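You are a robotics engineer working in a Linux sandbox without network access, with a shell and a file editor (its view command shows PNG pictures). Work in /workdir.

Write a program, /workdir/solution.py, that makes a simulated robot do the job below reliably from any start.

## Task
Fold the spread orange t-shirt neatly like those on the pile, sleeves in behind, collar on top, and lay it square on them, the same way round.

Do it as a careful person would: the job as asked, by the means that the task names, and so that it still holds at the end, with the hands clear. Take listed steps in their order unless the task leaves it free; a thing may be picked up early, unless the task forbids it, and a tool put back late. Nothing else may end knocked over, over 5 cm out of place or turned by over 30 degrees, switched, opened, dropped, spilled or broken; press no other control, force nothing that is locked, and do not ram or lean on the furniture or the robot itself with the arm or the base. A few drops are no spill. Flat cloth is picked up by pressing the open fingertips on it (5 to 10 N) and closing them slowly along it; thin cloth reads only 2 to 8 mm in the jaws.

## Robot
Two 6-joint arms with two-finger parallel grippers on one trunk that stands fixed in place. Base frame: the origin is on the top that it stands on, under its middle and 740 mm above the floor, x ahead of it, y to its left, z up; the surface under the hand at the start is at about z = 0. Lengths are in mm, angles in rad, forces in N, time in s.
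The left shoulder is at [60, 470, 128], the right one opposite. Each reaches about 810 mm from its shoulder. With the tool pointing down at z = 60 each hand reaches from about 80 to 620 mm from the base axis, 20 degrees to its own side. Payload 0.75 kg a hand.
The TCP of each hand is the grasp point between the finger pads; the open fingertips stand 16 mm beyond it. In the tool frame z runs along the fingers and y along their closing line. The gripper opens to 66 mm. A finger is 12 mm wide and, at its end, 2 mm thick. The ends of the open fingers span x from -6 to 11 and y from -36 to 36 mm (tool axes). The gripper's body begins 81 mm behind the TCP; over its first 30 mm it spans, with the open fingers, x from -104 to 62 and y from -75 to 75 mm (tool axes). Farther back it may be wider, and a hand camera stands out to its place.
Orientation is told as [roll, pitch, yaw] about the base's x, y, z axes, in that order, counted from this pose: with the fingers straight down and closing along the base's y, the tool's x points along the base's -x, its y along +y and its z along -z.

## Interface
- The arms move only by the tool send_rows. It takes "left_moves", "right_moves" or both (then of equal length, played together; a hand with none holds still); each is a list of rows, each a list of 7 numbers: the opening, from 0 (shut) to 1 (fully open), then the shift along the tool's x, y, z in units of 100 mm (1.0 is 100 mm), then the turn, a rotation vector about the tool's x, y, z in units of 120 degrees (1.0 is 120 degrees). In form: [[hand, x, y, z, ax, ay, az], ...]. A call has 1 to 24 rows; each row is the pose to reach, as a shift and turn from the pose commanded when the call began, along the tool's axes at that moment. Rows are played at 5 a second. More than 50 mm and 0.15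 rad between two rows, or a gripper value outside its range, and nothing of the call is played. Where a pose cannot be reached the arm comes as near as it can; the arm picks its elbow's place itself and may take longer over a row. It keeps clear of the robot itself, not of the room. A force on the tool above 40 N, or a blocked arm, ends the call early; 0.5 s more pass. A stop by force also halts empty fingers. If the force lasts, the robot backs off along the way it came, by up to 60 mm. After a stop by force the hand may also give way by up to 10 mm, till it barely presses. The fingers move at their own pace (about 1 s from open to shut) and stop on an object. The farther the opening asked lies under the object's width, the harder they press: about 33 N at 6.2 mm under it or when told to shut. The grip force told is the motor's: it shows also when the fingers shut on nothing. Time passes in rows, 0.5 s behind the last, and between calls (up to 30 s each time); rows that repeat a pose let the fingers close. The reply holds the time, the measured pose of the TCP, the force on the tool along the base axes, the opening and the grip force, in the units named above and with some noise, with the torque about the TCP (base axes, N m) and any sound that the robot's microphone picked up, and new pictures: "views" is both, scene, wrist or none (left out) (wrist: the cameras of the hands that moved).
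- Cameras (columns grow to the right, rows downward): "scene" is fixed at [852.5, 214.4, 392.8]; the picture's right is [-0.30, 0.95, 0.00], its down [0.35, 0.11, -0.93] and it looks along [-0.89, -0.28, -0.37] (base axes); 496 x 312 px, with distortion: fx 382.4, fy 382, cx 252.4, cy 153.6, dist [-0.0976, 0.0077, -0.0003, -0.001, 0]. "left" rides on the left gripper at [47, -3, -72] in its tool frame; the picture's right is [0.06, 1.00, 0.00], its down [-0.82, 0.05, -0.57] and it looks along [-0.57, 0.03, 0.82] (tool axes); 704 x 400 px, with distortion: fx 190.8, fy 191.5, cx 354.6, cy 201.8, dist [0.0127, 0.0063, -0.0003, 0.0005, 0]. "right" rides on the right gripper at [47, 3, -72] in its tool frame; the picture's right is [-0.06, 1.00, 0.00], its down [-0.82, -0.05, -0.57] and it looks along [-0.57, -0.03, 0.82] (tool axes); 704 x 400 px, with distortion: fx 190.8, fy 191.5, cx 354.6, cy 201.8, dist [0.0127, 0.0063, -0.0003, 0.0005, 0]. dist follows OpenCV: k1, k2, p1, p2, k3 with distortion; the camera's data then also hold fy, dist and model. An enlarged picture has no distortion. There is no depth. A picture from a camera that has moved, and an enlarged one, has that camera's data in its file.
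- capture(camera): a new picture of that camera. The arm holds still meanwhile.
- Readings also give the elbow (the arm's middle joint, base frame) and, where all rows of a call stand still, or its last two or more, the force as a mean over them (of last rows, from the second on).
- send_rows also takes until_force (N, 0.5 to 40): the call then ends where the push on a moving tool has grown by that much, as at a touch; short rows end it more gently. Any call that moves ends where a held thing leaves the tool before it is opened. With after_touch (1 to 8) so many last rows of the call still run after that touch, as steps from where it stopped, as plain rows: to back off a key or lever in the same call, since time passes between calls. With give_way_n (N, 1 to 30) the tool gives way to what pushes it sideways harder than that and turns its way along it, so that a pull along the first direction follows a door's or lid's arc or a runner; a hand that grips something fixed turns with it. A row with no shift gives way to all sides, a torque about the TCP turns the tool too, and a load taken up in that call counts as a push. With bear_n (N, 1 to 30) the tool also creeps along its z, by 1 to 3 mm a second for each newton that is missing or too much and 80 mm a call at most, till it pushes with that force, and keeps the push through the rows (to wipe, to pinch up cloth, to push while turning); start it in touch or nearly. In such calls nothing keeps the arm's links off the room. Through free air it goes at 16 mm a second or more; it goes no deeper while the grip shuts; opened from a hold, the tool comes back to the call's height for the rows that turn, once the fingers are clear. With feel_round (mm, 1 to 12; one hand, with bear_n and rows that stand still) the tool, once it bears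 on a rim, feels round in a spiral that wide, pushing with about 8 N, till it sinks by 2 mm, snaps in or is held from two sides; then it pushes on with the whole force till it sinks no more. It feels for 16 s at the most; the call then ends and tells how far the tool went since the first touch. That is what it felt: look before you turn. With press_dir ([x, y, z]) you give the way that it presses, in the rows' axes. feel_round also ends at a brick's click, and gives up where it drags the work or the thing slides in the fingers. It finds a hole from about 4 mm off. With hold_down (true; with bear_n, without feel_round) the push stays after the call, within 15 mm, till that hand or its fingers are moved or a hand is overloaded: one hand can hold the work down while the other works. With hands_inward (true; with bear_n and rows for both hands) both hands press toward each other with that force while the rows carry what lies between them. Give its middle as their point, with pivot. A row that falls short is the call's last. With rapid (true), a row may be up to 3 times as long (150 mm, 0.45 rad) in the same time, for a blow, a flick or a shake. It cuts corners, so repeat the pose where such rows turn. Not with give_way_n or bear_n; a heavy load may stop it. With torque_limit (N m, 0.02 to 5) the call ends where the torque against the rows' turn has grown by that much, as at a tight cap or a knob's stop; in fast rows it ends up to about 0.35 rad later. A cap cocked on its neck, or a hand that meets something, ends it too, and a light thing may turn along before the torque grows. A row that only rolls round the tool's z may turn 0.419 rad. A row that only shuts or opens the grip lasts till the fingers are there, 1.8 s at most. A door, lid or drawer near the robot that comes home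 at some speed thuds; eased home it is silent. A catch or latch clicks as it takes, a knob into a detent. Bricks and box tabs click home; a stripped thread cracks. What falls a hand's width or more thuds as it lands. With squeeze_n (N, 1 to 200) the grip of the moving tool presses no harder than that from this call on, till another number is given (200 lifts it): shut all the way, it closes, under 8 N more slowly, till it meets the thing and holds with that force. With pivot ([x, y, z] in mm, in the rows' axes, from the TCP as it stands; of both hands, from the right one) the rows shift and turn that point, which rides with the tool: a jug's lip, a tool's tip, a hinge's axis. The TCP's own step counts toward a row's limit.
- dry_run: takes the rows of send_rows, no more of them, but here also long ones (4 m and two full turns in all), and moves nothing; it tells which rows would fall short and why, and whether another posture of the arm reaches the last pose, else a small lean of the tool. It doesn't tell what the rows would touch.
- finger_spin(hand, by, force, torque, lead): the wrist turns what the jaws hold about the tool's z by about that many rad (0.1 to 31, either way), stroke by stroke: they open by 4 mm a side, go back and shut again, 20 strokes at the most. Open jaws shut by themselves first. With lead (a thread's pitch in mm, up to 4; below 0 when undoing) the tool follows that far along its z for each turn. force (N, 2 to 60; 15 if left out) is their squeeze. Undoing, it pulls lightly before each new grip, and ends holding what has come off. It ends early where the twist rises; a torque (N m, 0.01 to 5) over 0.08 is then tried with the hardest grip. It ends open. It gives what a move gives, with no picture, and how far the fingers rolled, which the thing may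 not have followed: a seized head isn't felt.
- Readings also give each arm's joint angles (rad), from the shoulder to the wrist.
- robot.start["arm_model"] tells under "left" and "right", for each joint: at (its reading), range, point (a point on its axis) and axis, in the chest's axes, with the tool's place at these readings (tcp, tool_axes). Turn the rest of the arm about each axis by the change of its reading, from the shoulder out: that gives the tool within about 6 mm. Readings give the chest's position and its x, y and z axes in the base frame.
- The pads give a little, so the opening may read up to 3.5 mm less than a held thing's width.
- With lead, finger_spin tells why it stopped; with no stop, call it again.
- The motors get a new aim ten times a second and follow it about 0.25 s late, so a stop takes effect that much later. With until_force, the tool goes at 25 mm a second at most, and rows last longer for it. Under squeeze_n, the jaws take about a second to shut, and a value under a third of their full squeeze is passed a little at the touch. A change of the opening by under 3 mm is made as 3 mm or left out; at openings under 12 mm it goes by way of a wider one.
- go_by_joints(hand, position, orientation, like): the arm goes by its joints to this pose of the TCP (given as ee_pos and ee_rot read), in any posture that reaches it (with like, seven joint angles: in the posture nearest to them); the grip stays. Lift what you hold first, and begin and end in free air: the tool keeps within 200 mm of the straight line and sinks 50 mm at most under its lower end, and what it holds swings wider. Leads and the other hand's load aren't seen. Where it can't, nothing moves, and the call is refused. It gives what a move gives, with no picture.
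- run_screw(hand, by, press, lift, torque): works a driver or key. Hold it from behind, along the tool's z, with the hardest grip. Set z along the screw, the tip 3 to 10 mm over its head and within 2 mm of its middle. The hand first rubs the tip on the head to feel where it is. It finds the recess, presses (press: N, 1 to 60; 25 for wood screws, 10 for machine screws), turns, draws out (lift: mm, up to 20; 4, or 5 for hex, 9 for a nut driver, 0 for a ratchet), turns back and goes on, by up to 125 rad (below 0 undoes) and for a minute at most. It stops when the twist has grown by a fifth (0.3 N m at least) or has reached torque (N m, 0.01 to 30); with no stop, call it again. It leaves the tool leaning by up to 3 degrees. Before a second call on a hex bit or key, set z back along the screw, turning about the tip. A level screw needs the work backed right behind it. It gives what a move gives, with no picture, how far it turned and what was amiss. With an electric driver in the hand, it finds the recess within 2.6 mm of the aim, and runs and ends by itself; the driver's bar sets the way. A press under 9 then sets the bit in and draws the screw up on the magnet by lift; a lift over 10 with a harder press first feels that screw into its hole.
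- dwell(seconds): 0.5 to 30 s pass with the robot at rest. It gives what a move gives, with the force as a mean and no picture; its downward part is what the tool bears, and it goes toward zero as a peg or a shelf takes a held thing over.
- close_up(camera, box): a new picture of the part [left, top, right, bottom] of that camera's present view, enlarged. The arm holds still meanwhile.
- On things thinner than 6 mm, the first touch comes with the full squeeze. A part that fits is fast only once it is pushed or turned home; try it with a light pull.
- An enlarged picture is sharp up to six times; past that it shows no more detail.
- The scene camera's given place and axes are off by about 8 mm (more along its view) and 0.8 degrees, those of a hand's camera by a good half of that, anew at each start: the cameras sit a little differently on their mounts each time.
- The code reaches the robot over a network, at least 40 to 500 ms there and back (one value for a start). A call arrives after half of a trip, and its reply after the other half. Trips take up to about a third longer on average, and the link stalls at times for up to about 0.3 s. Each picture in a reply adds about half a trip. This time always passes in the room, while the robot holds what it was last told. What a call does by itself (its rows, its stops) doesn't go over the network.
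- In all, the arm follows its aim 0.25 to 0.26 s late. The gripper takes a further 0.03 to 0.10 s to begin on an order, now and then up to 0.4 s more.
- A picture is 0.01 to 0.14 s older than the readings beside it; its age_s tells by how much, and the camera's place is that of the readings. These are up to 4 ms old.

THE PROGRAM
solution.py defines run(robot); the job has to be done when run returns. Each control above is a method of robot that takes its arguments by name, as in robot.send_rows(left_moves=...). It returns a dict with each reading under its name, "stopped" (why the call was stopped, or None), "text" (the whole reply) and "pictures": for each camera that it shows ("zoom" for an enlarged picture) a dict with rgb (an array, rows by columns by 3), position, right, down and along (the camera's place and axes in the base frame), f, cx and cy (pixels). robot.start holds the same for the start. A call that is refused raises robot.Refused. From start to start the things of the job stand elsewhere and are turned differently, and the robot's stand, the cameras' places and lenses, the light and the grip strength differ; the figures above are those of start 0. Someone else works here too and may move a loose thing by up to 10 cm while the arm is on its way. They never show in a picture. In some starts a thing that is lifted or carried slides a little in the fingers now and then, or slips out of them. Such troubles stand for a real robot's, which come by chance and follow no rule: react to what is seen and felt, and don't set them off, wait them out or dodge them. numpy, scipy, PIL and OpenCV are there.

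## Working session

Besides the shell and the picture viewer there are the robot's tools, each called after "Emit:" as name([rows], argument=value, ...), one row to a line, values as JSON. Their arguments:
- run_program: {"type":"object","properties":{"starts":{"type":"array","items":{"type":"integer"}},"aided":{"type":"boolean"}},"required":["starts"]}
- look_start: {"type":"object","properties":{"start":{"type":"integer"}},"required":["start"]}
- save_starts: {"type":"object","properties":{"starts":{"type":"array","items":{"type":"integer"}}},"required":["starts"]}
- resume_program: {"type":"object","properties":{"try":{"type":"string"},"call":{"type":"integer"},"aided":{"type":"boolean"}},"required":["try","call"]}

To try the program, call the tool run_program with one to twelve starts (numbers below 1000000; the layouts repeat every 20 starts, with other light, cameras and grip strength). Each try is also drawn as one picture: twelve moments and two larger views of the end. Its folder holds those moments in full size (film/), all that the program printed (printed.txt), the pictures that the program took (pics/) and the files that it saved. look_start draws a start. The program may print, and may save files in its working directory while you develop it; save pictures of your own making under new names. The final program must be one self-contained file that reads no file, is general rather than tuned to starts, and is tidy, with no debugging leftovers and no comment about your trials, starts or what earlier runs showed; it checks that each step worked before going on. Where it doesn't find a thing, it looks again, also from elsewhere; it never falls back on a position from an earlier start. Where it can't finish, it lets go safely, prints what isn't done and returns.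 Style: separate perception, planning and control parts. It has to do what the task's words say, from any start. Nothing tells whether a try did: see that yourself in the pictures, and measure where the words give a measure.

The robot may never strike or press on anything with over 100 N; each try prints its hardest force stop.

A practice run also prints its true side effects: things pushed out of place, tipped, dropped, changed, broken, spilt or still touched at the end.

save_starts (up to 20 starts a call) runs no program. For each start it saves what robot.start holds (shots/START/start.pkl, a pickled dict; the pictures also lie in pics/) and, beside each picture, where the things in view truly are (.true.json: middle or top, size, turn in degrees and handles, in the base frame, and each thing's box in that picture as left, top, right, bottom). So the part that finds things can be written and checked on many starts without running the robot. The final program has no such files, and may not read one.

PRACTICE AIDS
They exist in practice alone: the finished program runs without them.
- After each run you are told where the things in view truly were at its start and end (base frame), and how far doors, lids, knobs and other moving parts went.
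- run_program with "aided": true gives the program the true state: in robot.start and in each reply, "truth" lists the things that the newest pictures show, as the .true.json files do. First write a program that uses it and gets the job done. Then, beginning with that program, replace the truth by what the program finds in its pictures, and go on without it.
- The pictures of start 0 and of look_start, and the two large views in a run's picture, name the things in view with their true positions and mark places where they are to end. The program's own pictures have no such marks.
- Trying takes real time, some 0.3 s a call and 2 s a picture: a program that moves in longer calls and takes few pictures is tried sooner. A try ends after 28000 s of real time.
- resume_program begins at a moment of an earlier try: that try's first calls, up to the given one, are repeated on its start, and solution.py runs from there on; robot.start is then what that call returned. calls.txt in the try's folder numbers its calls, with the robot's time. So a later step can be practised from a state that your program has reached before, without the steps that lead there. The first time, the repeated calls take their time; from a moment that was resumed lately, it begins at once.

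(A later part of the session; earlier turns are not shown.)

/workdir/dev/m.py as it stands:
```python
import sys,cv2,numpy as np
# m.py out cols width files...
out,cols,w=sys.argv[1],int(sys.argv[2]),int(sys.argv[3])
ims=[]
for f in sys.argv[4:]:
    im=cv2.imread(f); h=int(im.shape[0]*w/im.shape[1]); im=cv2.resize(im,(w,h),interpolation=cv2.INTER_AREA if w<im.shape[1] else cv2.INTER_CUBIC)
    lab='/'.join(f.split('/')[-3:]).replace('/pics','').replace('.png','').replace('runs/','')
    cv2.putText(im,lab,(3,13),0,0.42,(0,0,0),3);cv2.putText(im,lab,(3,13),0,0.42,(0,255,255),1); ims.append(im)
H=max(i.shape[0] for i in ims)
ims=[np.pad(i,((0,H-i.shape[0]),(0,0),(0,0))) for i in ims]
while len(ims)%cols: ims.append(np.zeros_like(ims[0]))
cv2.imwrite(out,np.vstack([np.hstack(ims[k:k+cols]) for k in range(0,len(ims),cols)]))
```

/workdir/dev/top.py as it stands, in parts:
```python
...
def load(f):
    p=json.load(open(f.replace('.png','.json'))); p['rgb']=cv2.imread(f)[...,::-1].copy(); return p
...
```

View /workdir/dev/v.png

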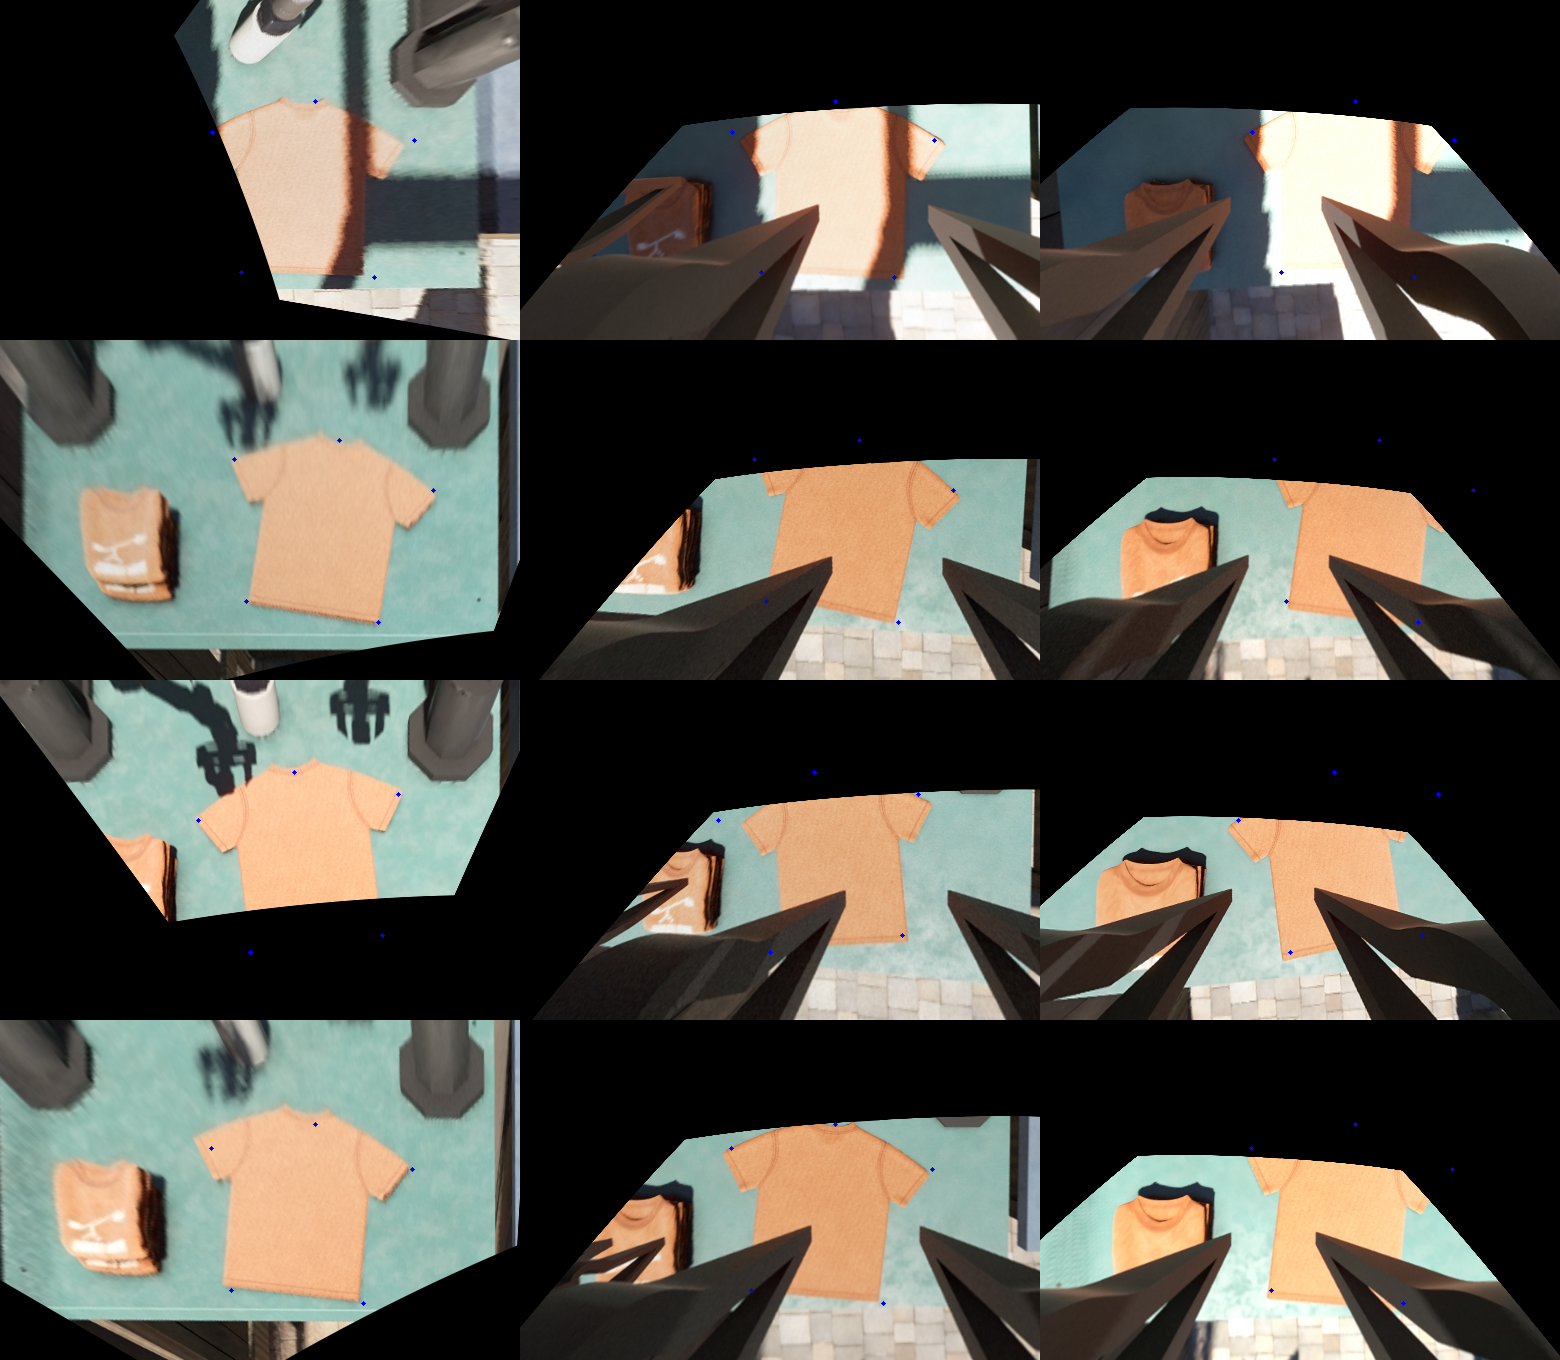

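```bash
cd /workdir && cat > dev/lib0.py <<'E'
import numpy as np, time, pickle
from scipy.spatial.transform import Rotation as Rot
HANDS=('left','right')
DOWN=np.diag([-1.,1,-1]); UP=np.array([0,0,1.]); TIP=16.
def rotv(v): return Rot.from_rotvec(v).as_matrix()
def logr(R): return Rot.from_matrix(R).as_rotvec()
def rpy(r): return Rot.from_euler('xyz',r).as_matrix()@DOWN
def unit(v): v=np.asarray(v,float); return v/np.linalg.norm(v)
def v3(xy,z=0.): return np.array([xy[0],xy[1],z],float)
def dirv(a): return np.array([np.cos(a),np.sin(a)])
def tool(yaw,lean=(0,0)):
    """fingers point toward horizontal direction of lean, by |lean| rad"""
    return rotv([lean[1],-lean[0],0])@rotv([0,0,yaw])@DOWN
class Kin:
    J=[0,1,3,4,5,6]
    def __init__(s,m,chest):
        s.at=np.array(m['at'])[s.J]; s.range=np.array(m['range'])[s.J]
        s.pt=np.array(m['point'])[s.J]+chest; s.ax=np.array([unit(m['axis'][j]) for j in s.J])
        s.tcp=np.array(m['tcp'])+chest; s.R=Rot.from_matrix(np.array(m['tool_axes']).T).as_matrix()
    def fk(s,q,jac=False):
        R=np.eye(3);t=np.zeros(3);A=[];P=[]
        for Rj,a,p in zip(rotv(s.ax*(q-s.at)[:,None]),s.ax,s.pt):
            A.append(R@a);P.append(R@p+t)
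            t=t+R@(p-Rj@p);R=R@Rj
        p=R@s.tcp+t
        if jac:
            A=np.array(A); return p,R@s.R,np.hstack([np.cross(A,p-np.array(P)),A]).T
        return p,R@s.R
    def ik(s,p,R,q):
        q=q.copy(); W=np.array([1,1,1,200,200,200.])
        for _ in range(40):
            p1,R1,J=s.fk(q,True); e=np.r_[p-p1,logr(R@R1.T)]*W
            if np.linalg.norm(e)<0.05: break
            J=J*W[:,None]; d=np.linalg.solve(J.T@J+30*np.eye(6),J.T@e)
            q=np.clip(q+d*min(1,0.4/np.abs(d).max()),s.range[:,0]+0.02,s.range[:,1]-0.02)
        return q,np.linalg.norm(e)
class Arms:
    def __init__(s,robot):
        s.r=robot; s.last=robot.start; s.log=[]
        am=robot.start.get('arm_model') or AM
        s.kin={h:Kin(am[h],np.array([0,0,128.])) for h in HANDS}
        s.cmd={h:s.pose(h) for h in HANDS}
        s.g={h:(s.last[h+'_finger_gap']/66 if s.last[h+'_finger_force']<5 else 0.) for h in HANDS}
        s.g={h:min(1.,g) for h,g in s.g.items()}
        s.truth={}; s.note(s.last)
    def note(s,r):
        for t in r.get('truth',[]):
            if t['name']=='orange t-shirt': s.truth['shirt']=t
            elif t['centre'][2]>20: s.truth['pile']=t
    def pose(s,h): return np.array(s.last[h+'_ee_pos']),rpy(s.last[h+'_ee_rot'])
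    def q(s,h): return np.array(s.last[h+'_joint angles'])[Kin.J]
    def play(s,paths,tag='',**kw):
        n=len(next(iter(paths.values()))); views=kw.pop('views',None)
        for a in range(0,n,24):
            args={}
            for h,path in paths.items():
                p0,R0=s.cmd[h]; q=s.q(h); qs=[]
                for p,R,g in path[a:a+24]:
                    q,e=s.kin[h].ik(p,R,q); qs.append(q)
                    if e>1: print('!!UNREACH',h,np.round(p),round(e,1),np.round(q,2))
                args[h+'_moves']=[[float(np.clip(g,0,1)),*map(float,R0.T@(p-p0)/100),*map(float,logr(R0.T@R)/np.radians(120))] for p,R,g in path[a:a+24]]
                p,R,g=path[a:a+24][-1]; s.cmd[h]=(p,R); s.g[h]=g
                s.log.append(dict(h=h,q0=s.q(h),qs=np.array(qs),kw=dict(kw),tag=tag))
            t=time.time()
            if views and a+24>=n: kw['views']=views
            s.last=s.r.send_rows(**args,**kw); s.note(s.last)
            for k,h in enumerate(paths):
                s.log[k-len(paths)]['q1']=s.q(h)
                p,R=s.pose(h)
                print(f"{s.last['t']:6.1f} {tag:8s} {h[0]} cmd",np.round(s.cmd[h][0]),'err',np.round(p-s.cmd[h][0],1),np.round(logr(R@s.cmd[h][1].T),3),'F',s.last.get(h+'_mean force',s.last[h+'_force']),'gap',s.last[h+'_finger_gap'],s.last['stopped'] or '','real',round(time.time()-t,1))
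            for l in s.last['text'].split('\n'):
                if not l.startswith(('t:','left_','right_','chest','left joints','right joints','truth')): print('   >>',l[:300])
        if views and 'shirt' in s.truth: print('   TRUTH',{k:v for k,v in s.truth['shirt'].items() if k not in('name','box')})
        return s.last
    def move(s,tg,grip=None,step=35.,n=None,**kw):
        N=1
        for h,(p,R) in tg.items():
            p0,R0=s.cmd[h]
            N=max(N,int(np.ceil(np.linalg.norm(np.array(p)-p0)/step)),int(np.ceil(np.linalg.norm(logr(R0.T@R))/0.14)))
        N=max(N,n or 0); paths={}
        for h,(p,R) in tg.items():
            p0,R0=s.cmd[h]; g0=s.g[h]; g1=g0 if grip is None else grip; w=logr(R0.T@R)
            paths[h]=[(p0+(np.array(p)-p0)*k/N,R0@rotv(w*k/N),g0+(g1-g0)*k/N) for k in range(1,N+1)]
        return s.play(paths,**kw)
    def resync(s,hs=HANDS):
        for h in hs: s.cmd[h]=(s.pose(h)[0],s.cmd[h][1])
    def save(s): pickle.dump(s.log,open('log.pkl','wb'))
def frame(t):
    """origin at neck, u toward the hem, v toward own corner 0's side"""
    c=np.array(t['own_corners'])[:,:2]; n=np.array(t['neck'][:2]); u=unit((c[0]+c[1])/2-n)
    return n,u,np.array([-u[1],u[0]])
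def at_tip(xyz,R): return (np.asarray(xyz,float)-TIP*R[:,2],R)
def press(A,tg,opening,force=6,views=None,h0=25):
    """tg: hand->(xy,R)"""
    hov={h:at_tip(v3(xy,h0),R) for h,(xy,R) in tg.items()}
    A.move(hov,grip=opening,tag='hover'); A.resync(tg)
    A.move({h:at_tip(v3(xy,h0-18),R) for h,(xy,R) in tg.items()},n=2,tag='low')
    A.move({h:A.cmd[h] for h in tg},n=7,bear_n=force,tag='bear',views=views)
def close(A,shift,force=6,n=7,views=None):
    A.move({h:(A.cmd[h][0]+v3(d),A.cmd[h][1]) for h,d in shift.items()},grip=0,n=n,bear_n=force,tag='close',views=views)
E
python3 - <<'E'
import pickle
s=pickle.load(open('/workdir/shots/0/start.pkl','rb'))
open('/workdir/dev/lib0.py','a').write('AM='+repr(s['arm_model'])+'\n')
E
cat > dev/e2.py <<'E'
def run(robot):
    A=Arms(robot)
    n,u,v=frame(A.truth['shirt']); a0=np.arctan2(u[1],u[0])
    c0=n+220*u; c1=np.array([350,70.]); a1=np.pi/2
    loc={'left':np.array([150,110.]),'right':np.array([-120,-110.])}
    def P(h,f):
        a=a0+(a1-a0)*f; c=c0+(c1-c0)*f
        return c+loc[h][0]*dirv(a)+loc[h][1]*dirv(a+np.pi/2), tool(a+(-np.pi/2 if h=='left' else 0))
    A.move({h:at_tip(v3(P(h,0)[0],90),P(h,0)[1]) for h in HANDS},tag='over')
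    press(A,{h:P(h,0) for h in HANDS},1.0,force=4,views='scene')
    off={h:A.cmd[h][0]-v3(P(h,0)[0]) for h in HANDS}
    for f0,f1 in((0,.5),(.5,1)):
        A.play({h:[(v3(P(h,f)[0])+off[h],P(h,f)[1],1.) for f in np.linspace(f0,f1,11)[1:]] for h in HANDS},bear_n=4,tag='turn',views='scene')
    A.move({h:(A.cmd[h][0]+[0,0,80],A.cmd[h][1]) for h in HANDS},tag='up'); A.resync()
    A.move({'left':([380,200,260],rpy([0,0.4,0])),'right':([380,-100,260],rpy([0,0.4,0]))},views='both',tag='look')
    A.save()
E
cat dev/lib0.py dev/e2.py > solution.py; python3 - <<'E'
import sys; sys.path.insert(0,'/workdir')
from solution import *
k={h:Kin(AM[h],np.array([0,0,128.])) for h in HANDS}
for i in range(5):
    s=pickle.load(open(f'/workdir/shots/{i}/start.pkl','rb'))
    for h in HANDS:
        p,R=k[h].fk(np.array(s[h+'_joint angles'])[Kin.J]); print(np.round(p-s[h+'_ee_pos'],1),np.round(logr(R@rpy(s[h+'_ee_rot']).T),4))
print(k['left'].fk(np.array([0.485, 0.852, 0.754, -0.024, 1.485, 0.482]))[0])
print(tool(0,(0.3,0))[:,2],tool(0,(0,0.3))[:,2])
E
```

```text
[-0.  -0.1 -0.1] [-0.0007 -0.0002 -0.0012]
[-0.   0.2  0.3] [0.0013 0.0008 0.0021]
[-0.  -0.  -0.2] [ 0.0007  0.0001 -0.0012]
[-0.1 -0.1  0.2] [0.0009 0.0008 0.0016]
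[-0.1 -0.1 -0.4] [ 0.0002  0.0011 -0.0012]
[-0.1  0.2 -0.1] [-0.0012  0.0009 -0.0004]
[-0.  -0.2  0.1] [-0.0001 -0.0003  0.0008]
[ 0.2 -0.1 -0. ] [-0.0006 -0.0003  0.0005]
[-0.2  0.1 -0.2] [ 0.0001  0.0023 -0.0002]
[0.2 0.  0.2] [ 0.0025 -0.0005  0.0005]
[570.89171144 206.21170011  70.75671987]
[ 0.29552021  0.         -0.95533649] [ 0.          0.29552021 -0.95533649]
```

Emit:
run_program(starts=[14], aided=true)

```text
start 14: the program ran to its end; ended at 15 s after 8 calls; force stops 0; side effects: none; picture: runs/004_start14/film.png
truly, at the start (base frame, mm): orange t-shirt middle [367.0, 160.0, 2.0], its own corners (two of the hem, then the upper outer ends) [[615.0, 300.0, 2.0], [579.0, -31.0, 2.0], [225.0, -79.0, 3.0], [281.0, 423.0, 3.0]], the middle of its top edge [165.0, 182.0, 2.0], 100% lying open; folded orange t-shirt middle [437.0, -297.0, 31.0], turned 91.0 degrees; folded orange t-shirt middle [439.0, -300.0, 10.0], turned 89.0 degrees
truly, at the end (base frame, mm): orange t-shirt middle [347.0, 59.0, 2.0], its own corners (two of the hem, then the upper outer ends) [[185.0, 283.0, 2.0], [517.0, 285.0, 2.0], [594.0, -66.0, 2.0], [92.0, -35.0, 2.0]], the middle of its top edge [338.0, -138.0, 2.0], 100% lying open; folded orange t-shirt middle [437.0, -297.0, 31.0], turned 91.0 degrees; folded orange t-shirt middle [439.0, -300.0, 10.0], turned 89.0 degrees
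105.0, 230.0, 2.0], [424.0, -160.0, 2.0], [634.0, 124.0, 2.0]], 'top_z': 8.0, 'own_corners': [[421.0, 379.0, 2.0], [634.0, 124.0, 2.0], [424.0, -160.0, 2.0], [105.0, 230.0, 2.0]], 'lies_open': 1.0, 'neck': [198.0, -21.0, 2.0]}
  12.6 turn     l cmd [240. 220.  23.] err [ 4.6  2.1 -5.1] [-0.004 -0.012 -0.005] F [2.4, 0.5, 8.5] gap 65.9  real 13.1
  12.6 turn     r cmd [460. -50.  23.] err [-6.6  3.6 -5.3] [ 0.01  -0.005  0.003] F [-5.5, -4.0, 3.8] gap 65.9  real 13.1
   TRUTH {'centre': [348.0, 59.0, 2.0], 'corners': [[519.0, 284.0, 2.0], [188.0, 283.0, 2.0], [92.0, -34.0, 2.0], [592.0, -67.0, 2.0]], 'top_z': 9.0, 'own_corners': [[188.0, 283.0, 2.0], [519.0, 284.0, 2.0], [592.0, -67.0, 2.0], [92.0, -34.0, 2.0]], 'lies_open': 1.0, 'neck': [338.0, -138.0, 2.0]}
  13.8 up       l cmd [240. 220. 103.] err [ -3.2   3.8 -14.1] [0.01  0.005 0.002] F [-0.1, 0.4, -2.1] gap 65.9  real 4.5
  13.8 up       r cmd [460. -50. 103.] err [ -3.4   0.  -10.8] [ 0.005  0.002 -0.002] F [-4.6, -4.0, -0.2] gap 65.9  real 4.5
!!UNREACH right [444. -58. 120.] 2.4 [ 0.82  1.01  0.28  0.01  1.92 -0.49]
!!UNREACH right [437. -62. 134.] 6.0 [ 0.82  0.96  0.34  0.03  1.93 -0.36]
!!UNREACH right [431. -67. 148.] 9.7 [ 0.81  0.91  0.4   0.04  1.95 -0.23]
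!!UNREACH right [425. -71. 162.] 12.5 [ 0.81  0.86  0.45  0.06  1.99 -0.1 ]
!!UNREACH right [418. -75. 176.] 15.7 [0.8  0.84 0.45 0.09 2.01 0.04]
!!UNREACH right [412. -79. 190.] 24.1 [0.8  0.82 0.45 0.12 2.03 0.18]
!!UNREACH right [406. -83. 204.] 33.0 [0.79 0.8  0.45 0.16 2.04 0.32]
!!UNREACH right [399. -88. 218.] 41.4 [0.78 0.78 0.45 0.2  2.05 0.46]
!!UNREACH right [393. -92. 232.] 48.7 [0.77 0.76 0.45 0.24 2.06 0.61]
!!UNREACH right [386. -96. 246.] 55.0 [0.76 0.74 0.45 0.29 2.07 0.76]
!!UNREACH right [ 380. -100.  260.] 60.0 [0.75 0.71 0.45 0.34 2.08 0.91]
  15.1 look     l cmd [380. 200. 260.] err [-108.2   16.7 -122.3] [-0.001 -0.306 -0.004] F [-1.0, 1.3, -1.2] gap 65.9  real 2.5
  15.1 look     r cmd [ 380. -100.  260.] err [  63.7   39.3 -140.2] [ 0.265 -0.265  1.292] F [-1.1, -1.9, 0.8] gap 65.9  real 2.5
   >> right hand out of reach, approached as far as the arm can: row 3 (row 3: the arm is stretched; short by 16.0 mm and 0.14 rad)
   TRUTH {'centre': [347.0, 59.0, 2.0], 'corners': [[517.0, 285.0, 2.0], [185.0, 283.0, 2.0], [92.0, -35.0, 2.0], [594.0, -66.0, 2.0]], 'top_z': 8.0, 'own_corners': [[185.0, 283.0, 2.0], [517.0, 285.0, 2.0], [594.0, -66.0, 2.0], [92.0, -35.0, 2.0]], 'lies_open': 1.0, 'neck': [338.0, -138.0, 2.0]}
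```

```bash
cd /workdir; head -16 runs/004_start14/printed.txt | cut -c1-200; cat runs/004_start14/calls.txt
```

```text
   3.0 over     l cmd [545. 251. 106.] err [-1.2  0.5  0.4] [0.001 0.007 0.002] F [-4.3, 2.1, -0.8] gap 65.9  real 2.0
   3.0 over     r cmd [252.  62. 106.] err [ 0.5 -3.9  3. ] [-0.005 -0.005  0.005] F [-2.7, -5.5, -0.6] gap 65.9  real 2.0
   4.2 hover    l cmd [545. 251.  41.] err [ 1.8 -1.   5.2] [-0.004 -0.004  0.001] F [1.1, 0.7, 0.5] gap 65.9  real 0.7
   4.2 hover    r cmd [252.  62.  41.] err [2.6 1.8 7.2] [ 0.011 -0.01   0.002] F [0.5, 1.4, 0.2] gap 65.9  real 0.7
   5.2 low      l cmd [545. 251.  23.] err [ 0.5 -0.3  0.4] [-0.004 -0.004  0.001] F [1.3, 0.4, 1.1] gap 65.9  real 1.5
   5.2 low      r cmd [252.  62.  23.] err [-0.3  0.1 -0.5] [ 0.009 -0.01   0.004] F [0.5, 1.2, 1.2] gap 65.9  real 1.5
   7.2 bear     l cmd [545. 251.  23.] err [ 1.3 -0.9 -4.2] [-0.006 -0.006 -0.001] F [0.39, -0.26, 7.94] gap 65.9  real 9.7
   7.2 bear     r cmd [252.  62.  23.] err [ 0.4  1.1 -6.1] [ 0.015 -0.013  0.002] F [0.14, 0.76, 7.26] gap 65.9  real 9.7
   TRUTH {'centre': [367.0, 160.0, 2.0], 'corners': [[281.0, 423.0, 3.0], [225.0, -77.0, 3.0], [579.0, -31.0, 2.0], [616.0, 299.0, 2.0]], 'top_z': 8.0, 'own_corners': [[616.0, 299.0, 2.0], [579.0, -31
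   9.9 turn     l cmd [405. 296.  23.] err [ 3.4  0.4 -4.6] [-0.005 -0.005  0.008] F [4.7, -1.9, 5.3] gap 65.9  real 13.3
   9.9 turn     r cmd [351. -48.  23.] err [-7.7  4.1 -5.6] [ 0.009 -0.004  0.002] F [-1.3, 0.8, 4.8] gap 65.9  real 13.3
   TRUTH {'centre': [351.0, 106.0, 2.0], 'corners': [[421.0, 379.0, 2.0], [105.0, 230.0, 2.0], [424.0, -160.0, 2.0], [634.0, 124.0, 2.0]], 'top_z': 8.0, 'own_corners': [[421.0, 379.0, 2.0], [634.0, 12
  12.6 turn     l cmd [240. 220.  23.] err [ 4.6  2.1 -5.1] [-0.004 -0.012 -0.005] F [2.4, 0.5, 8.5] gap 65.9  real 13.1
  12.6 turn     r cmd [460. -50.  23.] err [-6.6  3.6 -5.3] [ 0.01  -0.005  0.003] F [-5.5, -4.0, 3.8] gap 65.9  real 13.1
   TRUTH {'centre': [348.0, 59.0, 2.0], 'corners': [[519.0, 284.0, 2.0], [188.0, 283.0, 2.0], [92.0, -34.0, 2.0], [592.0, -67.0, 2.0]], 'top_z': 9.0, 'own_corners': [[188.0, 283.0, 2.0], [519.0, 284.0
  13.8 up       l cmd [240. 220. 103.] err [ -3.2   3.8 -14.1] [0.01  0.005 0.002] F [-0.1, 0.4, -2.1] gap 65.9  real 4.5
1 3.0 s send_rows
2 4.2 s send_rows
3 5.2 s send_rows
4 7.2 s send_rows
5 9.9 s send_rows
6 12.6 s send_rows
7 13.8 s send_rows
8 15.1 s send_rows
```

View /workdir/runs/004_start14/film.png

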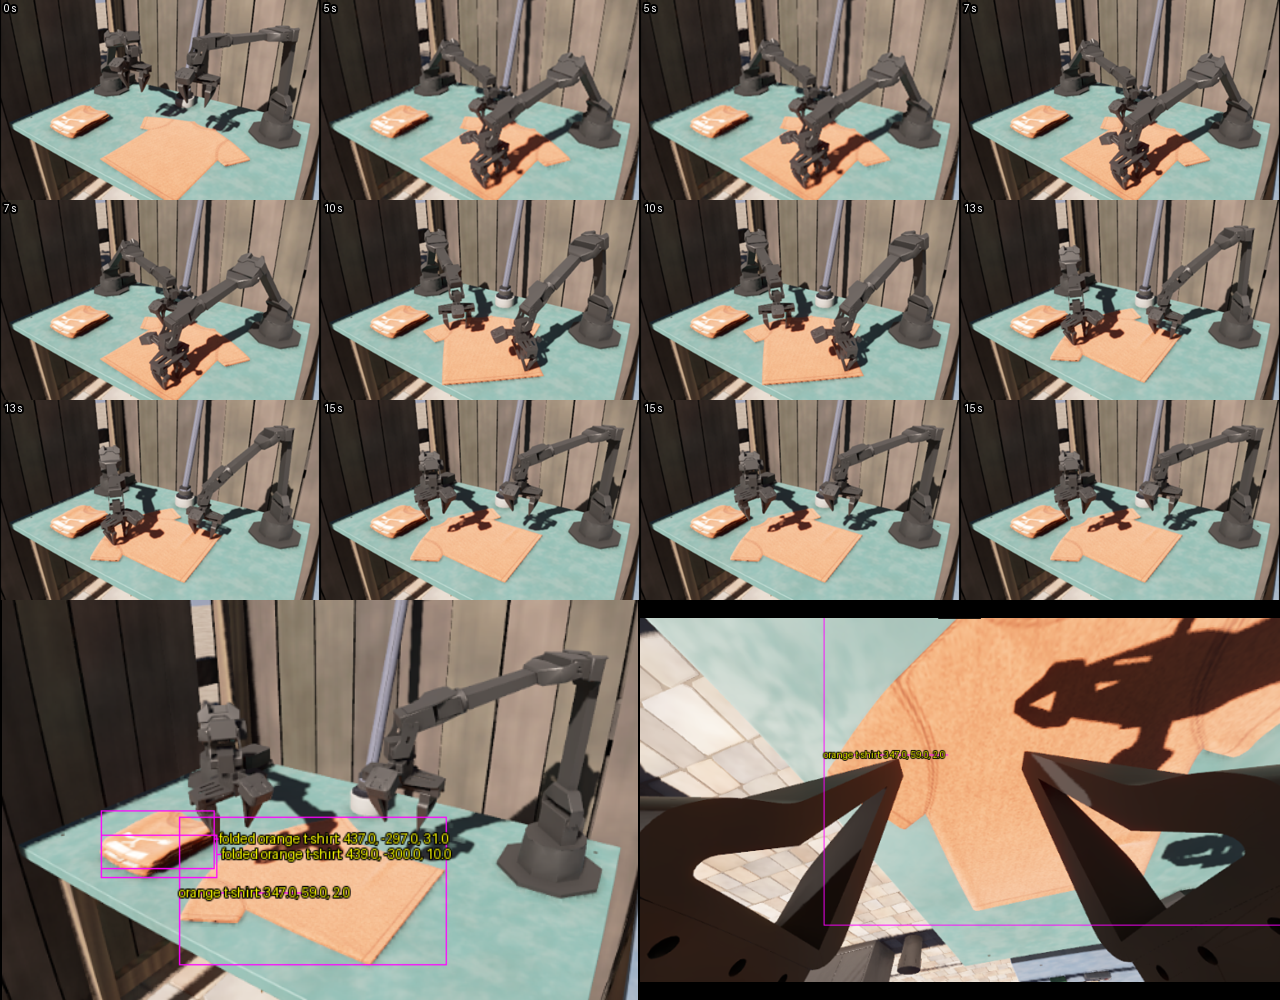

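```bash
cd /workdir && cat >> dev/lib0.py <<'E'
def proj(p,X):
    R=np.array([p['right'],p['down'],p['along']]); c=(np.asarray(X,float)-np.array(p['position']))@R.T
    x=c[...,0]/c[...,2];y=c[...,1]/c[...,2]; r=x*x+y*y; g=1+p['dist'][0]*r
    return np.stack([p['f']*x*g+p['cx'],p['f']*y*g+p['cy']],-1)
SC={}
def zoom(A,lo,hi):
    if not SC: SC.update(A.r.start.get('pictures',{}).get('scene') or A.r.capture(camera='scene')['pictures']['scene'])
    uv=proj(SC,[[x,y,z] for x in(lo[0],hi[0]) for y in(lo[1],hi[1]) for z in(lo[2],hi[2])])
    a=np.clip(uv.min(0),0,[480,300]); b=np.clip(uv.max(0),a+8,[495,311])
    r=A.r.close_up(camera='scene',box=[int(a[0]),int(a[1]),int(b[0]),int(b[1])]); A.note(r)
    t=A.truth.get('shirt',{}); print('   TRUTH',{k:(np.round(v).astype(int).tolist() if k!='lies_open' else v) for k,v in t.items() if k in('centre','own_corners','neck','top_z','lies_open')},{k:v for k,v in t.items() if k not in('name','box','corners','centre','own_corners','neck','top_z','lies_open')})
E
cat > dev/e3.py <<'E'
def sidefold(A,n,u,v,side,Z):
    out=side*v; yaw={'left':np.arctan2(-u[1],-u[0]),'right':np.arctan2(u[1],u[0])}
    G={'left':(405,148),'right':(105,212)}
    pts={h:n+G[h][0]*u+G[h][1]*out for h in HANDS}
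    A.move({h:at_tip(v3(pts[h],70),tool(yaw[h])) for h in HANDS},grip=0.7,tag='over')
    press(A,{h:(pts[h],tool(yaw[h])) for h in HANDS},0.7,force=5,views='wrist')
    close(A,{h:-out*15 for h in HANDS},force=5,views='wrist'); Z()
    A.resync()
    p0={h:A.pose(h)[0][:2] for h in HANDS}
    r={h:G[h][1]-23-90 for h in HANDS}
    def pose(h,f):
        th=np.pi*f
        xy=p0[h]-out*(r[h]+4)*(1-np.cos(th)); z=0.7*r[h]*np.sin(th)+22*min(1,3*f)
        return (*at_tip(v3(xy,z),tool(yaw[h],out*0.7*f)),0.)
    for a,b in((0,.5),(.5,1)):
        A.play({h:[pose(h,f) for f in np.linspace(a,b,8)[1:]] for h in HANDS},tag='fold',views='wrist'); Z()
    A.move({h:A.cmd[h] for h in HANDS},grip=0.45,n=2,tag='open',views='wrist'); Z()
    A.move({h:(A.cmd[h][0]-70*A.cmd[h][1][:,2],A.cmd[h][1]) for h in HANDS},n=3,tag='away',views='wrist'); Z()
def run(robot):
    A=Arms(robot)
    Z=lambda: zoom(A,(100,-130,0),(450,290,60))
    Z()
    n,u,v=frame(A.truth['shirt'])
    sidefold(A,n,u,v,1,Z)
    A.save()
E
cat dev/lib0.py dev/e3.py > solution.py
```

```text
(no output)
```

Emit:
resume_program(try="004_start14", call=7, aided=true)

```text
start 14: the program ran to its end; ended at 32 s after 16 calls; force stops 0; side effects: crew tee is still touched; picture: runs/005_start14/film.png
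truly, at the start (base frame, mm): orange t-shirt middle [367.0, 160.0, 2.0], its own corners (two of the hem, then the upper outer ends) [[615.0, 300.0, 2.0], [579.0, -31.0, 2.0], [225.0, -79.0, 3.0], [281.0, 423.0, 3.0]], the middle of its top edge [165.0, 182.0, 2.0], 100% lying open; folded orange t-shirt middle [437.0, -297.0, 31.0], turned 91.0 degrees; folded orange t-shirt middle [439.0, -300.0, 10.0], turned 89.0 degrees
truly, at the end (base frame, mm): orange t-shirt middle [366.0, 59.0, 5.0], its own corners (two of the hem, then the upper outer ends) [[305.0, 290.0, 17.0], [505.0, 284.0, 2.0], [578.0, -68.0, 2.0], [329.0, -51.0, 19.0]], the middle of its top edge [321.0, -139.0, 2.0], 76% lying open; folded orange t-shirt middle [437.0, -297.0, 31.0], turned 91.0 degrees; folded orange t-shirt middle [439.0, -300.0, 10.0], turned 89.0 degrees
der); short by 13.0 mm and 0.035 rad)
   TRUTH {'centre': [366.0, 59.0, 6.0], 'corners': [[505.0, 284.0, 2.0], [251.0, 288.0, 12.0], [250.0, -136.0, 4.0], [578.0, -68.0, 2.0]], 'top_z': 50.0, 'own_corners': [[292.0, 284.0, 21.0], [505.0, 284.0, 2.0], [578.0, -68.0, 2.0], [326.0, -45.0, 28.0]], 'lies_open': 0.76, 'neck': [321.0, -139.0, 2.0]}
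   TRUTH {'centre': [366, 59, 6], 'top_z': 50, 'own_corners': [[292, 283, 21], [505, 284, 2], [578, -68, 2], [326, -45, 28]], 'lies_open': 0.76, 'neck': [321, -139, 2]} {}
!!UNREACH right [353. -33.  34.] 81.3 [ 0.8   1.2   0.05  0.63  2.18 -0.47]
!!UNREACH right [353. -33.  34.] 81.3 [ 0.8   1.2   0.05  0.63  2.18 -0.47]
  30.2 open     l cmd [302. 267.  34.] err [ 0.3  0.7 -0.8] [-0.014 -0.009 -0.002] F [-1.75, 1.01, 0.48] gap 29.6  real 7.6
  30.2 open     r cmd [353. -33.  34.] err [ 2.7 -0.5  9.6] [-0.001 -0.046 -0.002] F [0.29, 0.03, 0.51] gap 30.0  real 7.6
   TRUTH {'centre': [366.0, 59.0, 5.0], 'corners': [[505.0, 284.0, 2.0], [250.0, 288.0, 10.0], [250.0, -136.0, 4.0], [578.0, -68.0, 2.0]], 'top_z': 37.0, 'own_corners': [[298.0, 289.0, 21.0], [505.0, 284.0, 2.0], [578.0, -68.0, 2.0], [329.0, -51.0, 18.0]], 'lies_open': 0.76, 'neck': [321.0, -139.0, 2.0]}
   TRUTH {'centre': [366, 59, 5], 'top_z': 37, 'own_corners': [[298, 289, 21], [505, 284, 2], [578, -68, 2], [329, -51, 18]], 'lies_open': 0.76, 'neck': [321, -139, 2]} {}
!!UNREACH right [368. -33.  52.] 63.7 [ 0.78  1.1   0.45  0.53  2.02 -0.64]
!!UNREACH right [383. -34.  70.] 50.2 [ 0.76  1.04  0.45  0.52  2.02 -0.66]
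!!UNREACH right [398. -34.  88.] 43.4 [ 0.75  1.02  0.45  0.5   2.02 -0.67]
  31.3 away     l cmd [348. 266.  88.] err [-31.1   2.1 -38. ] [-0.014 -0.009 -0.002] F [-2.6, 0.9, 0.6] gap 29.6  real 4.0
  31.3 away     r cmd [398. -34.  88.] err [-41.7   0.  -42.4] [-0.001 -0.047 -0.002] F [-0.5, -1.0, 0.6] gap 30.0  real 4.0
   >> right hand out of reach, approached as far as the arm can: row 1 (row 1: joint 2 at its end (1 is at the shoulder); short by 21.0 mm and 0.0 rad)
   TRUTH {'centre': [366.0, 59.0, 5.0], 'corners': [[505.0, 284.0, 2.0], [249.0, 288.0, 10.0], [250.0, -136.0, 4.0], [578.0, -68.0, 2.0]], 'top_z': 37.0, 'own_corners': [[302.0, 289.0, 20.0], [505.0, 284.0, 2.0], [578.0, -68.0, 2.0], [329.0, -51.0, 19.0]], 'lies_open': 0.76, 'neck': [321.0, -139.0, 2.0]}
   TRUTH {'centre': [366, 59, 5], 'top_z': 37, 'own_corners': [[305, 290, 17], [505, 284, 2], [578, -68, 2], [329, -51, 19]], 'lies_open': 0.76, 'neck': [321, -139, 2]} {}
```

```bash
cd /workdir; grep -v -e "'corners'" runs/005_start14/printed.txt | head -32| cut -c1-180; P=runs/005_start14/pics; ls $P | grep png | tr '\n' ' '; python3 dev/m.py dev/v.png 2 700 $P/*zoom.png;  python3 dev/m.py dev/v2.png 4 400 $(ls $P/*.png | grep -e left -e right)
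```

```text
   TRUTH {'centre': [347, 59, 2], 'top_z': 8, 'own_corners': [[185, 283, 2], [517, 285, 2], [594, -66, 2], [92, -35, 2]], 'lies_open': 1.0, 'neck': [338, -138, 2]} {}
  17.2 over     l cmd [203. 271.  86.] err [ 3.1 -5.1  5.9] [-0.005 -0.009 -0.   ] F [1.8, -1.1, -0.7] gap 45.9  real 2.7
  17.2 over     r cmd [129. -27.  86.] err [ 1.9 -2.1 -8.5] [-0.014 -0.012  0.006] F [0.6, 4.5, -1.3] gap 47.4  real 2.7
  18.3 hover    l cmd [203. 271.  41.] err [ 3.9 -5.1  9. ] [-0.02  -0.019 -0.   ] F [-0.8, -0.7, 1.4] gap 45.9  real 0.8
  18.3 hover    r cmd [129. -27.  41.] err [ 2.2 -1.6  3.1] [ 0.01  -0.014  0.005] F [0.3, 0.8, 0.5] gap 47.4  real 0.8
  19.3 low      l cmd [203. 271.  23.] err [ 1.  -0.9 -0.4] [-0.02  -0.019 -0.   ] F [0.7, -0.8, 1.5] gap 45.9  real 1.5
  19.3 low      r cmd [129. -27.  23.] err [ 1.7  0.5 -1. ] [ 0.01  -0.014  0.003] F [1.2, 1.3, 0.9] gap 47.4  real 1.5
  21.3 bear     l cmd [203. 271.  23.] err [ 1.9 -1.6 -6.7] [-0.024 -0.022 -0.   ] F [-0.15, 0.58, 6.21] gap 45.9  real 11.0
  21.3 bear     r cmd [129. -27.  23.] err [ 1.6  1.7 -6.2] [ 0.012 -0.014  0.003] F [0.13, -0.74, 6.15] gap 44.4  real 11.0
  23.5 close    l cmd [218. 271.  23.] err [-3.3 -0.7 -5.8] [-0.02  -0.018 -0.005] F [-2.4, 1.7, 8.3] gap 3.0  real 13.7
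  23.5 close    r cmd [144. -27.  23.] err [-7.2  0.8 -6.4] [ 0.011 -0.007  0.013] F [-2.5, -1.6, 5.6] gap 3.0  real 13.7
   TRUTH {'centre': [333, 60, 3], 'top_z': 19, 'own_corners': [[212, 281, 4], [505, 284, 2], [578, -68, 2], [121, -32, 1]], 'lies_open': 0.99, 'neck': [320, -138, 2]} {}
  26.0 fold     l cmd [259. 269.  62.] err [-0.5  3.6 -2.2] [-0.012 -0.013 -0.   ] F [-1.5, 1.5, -0.3] gap 3.0  real 13.8
  26.0 fold     r cmd [246. -30. 106.] err [ 6.  -4.1 -4.2] [-0.005 -0.01  -0.004] F [-2.6, -4.5, -1.2] gap 3.0  real 13.8
   TRUTH {'centre': [348, 59, 13], 'top_z': 99, 'own_corners': [[252, 286, 46], [505, 284, 2], [578, -68, 2], [227, -44, 81]], 'lies_open': 0.83, 'neck': [321, -138, 2]} {}
!!UNREACH right [353. -33.  34.] 37.3 [ 0.8   1.2   0.21  0.58  2.1  -0.56]
  28.4 fold     l cmd [302. 267.  34.] err [-0.1  1.2 -0.3] [-0.014 -0.014 -0.002] F [-2.5, 1.5, 0.3] gap 2.6  real 11.4
  28.4 fold     r cmd [353. -33.  34.] err [ 3.2 -1.3 10. ] [-0.005 -0.051 -0.002] F [-0.9, -1.4, -0.4] gap 3.0  real 11.4
   >> right hand out of reach, approached as far as the arm can: row 7 (row 7: joint 2 at its end (1 is at the shoulder); short by 13.0 mm and 0.035 rad)
   TRUTH {'centre': [366, 59, 6], 'top_z': 50, 'own_corners': [[292, 283, 21], [505, 284, 2], [578, -68, 2], [326, -45, 28]], 'lies_open': 0.76, 'neck': [321, -139, 2]} {}
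!!UNREACH right [353. -33.  34.] 81.3 [ 0.8   1.2   0.05  0.63  2.18 -0.47]
!!UNREACH right [353. -33.  34.] 81.3 [ 0.8   1.2   0.05  0.63  2.18 -0.47]
  30.2 open     l cmd [302. 267.  34.] err [ 0.3  0.7 -0.8] [-0.014 -0.009 -0.002] F [-1.75, 1.01, 0.48] gap 29.6  real 7.6
  30.2 open     r cmd [353. -33.  34.] err [ 2.7 -0.5  9.6] [-0.001 -0.046 -0.002] F [0.29, 0.03, 0.51] gap 30.0  real 7.6
   TRUTH {'centre': [366, 59, 5], 'top_z': 37, 'own_corners': [[298, 289, 21], [505, 284, 2], [578, -68, 2], [329, -51, 18]], 'lies_open': 0.76, 'neck': [321, -139, 2]} {}
!!UNREACH right [368. -33.  52.] 63.7 [ 0.78  1.1   0.45  0.53  2.02 -0.64]
!!UNREACH right [383. -34.  70.] 50.2 [ 0.76  1.04  0.45  0.52  2.02 -0.66]
!!UNREACH right [398. -34.  88.] 43.4 [ 0.75  1.02  0.45  0.5   2.02 -0.67]
  31.3 away     l cmd [348. 266.  88.] err [-31.1   2.1 -38. ] [-0.014 -0.009 -0.002] F [-2.6, 0.9, 0.6] gap 29.6  real 4.0
  31.3 away     r cmd [398. -34.  88.] err [-41.7   0.  -42.4] [-0.001 -0.047 -0.002] F [-0.5, -1.0, 0.6] gap 30.0  real 4.0
   >> right hand out of reach, approached as far as the arm can: row 1 (row 1: joint 2 at its end (1 is at the shoulder); short by 21.0 mm and 0.0 rad)
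   TRUTH {'centre': [366, 59, 5], 'top_z': 37, 'own_corners': [[305, 290, 17], [505, 284, 2], [578, -68, 2], [329, -51, 19]], 'lies_open': 0.76, 'neck': [321, -139, 2]} {}
011_scene.png 012_zoom.png 017_left.png 017_right.png 018_left.png 018_right.png 019_zoom.png 020_left.png 020_right.png 022_zoom.png 023_left.png 023_right.png 024_zoom.png 025_left.png 025_right.png 026_zoom.png 027_left.png 027_right.png 029_zoom.png 
```

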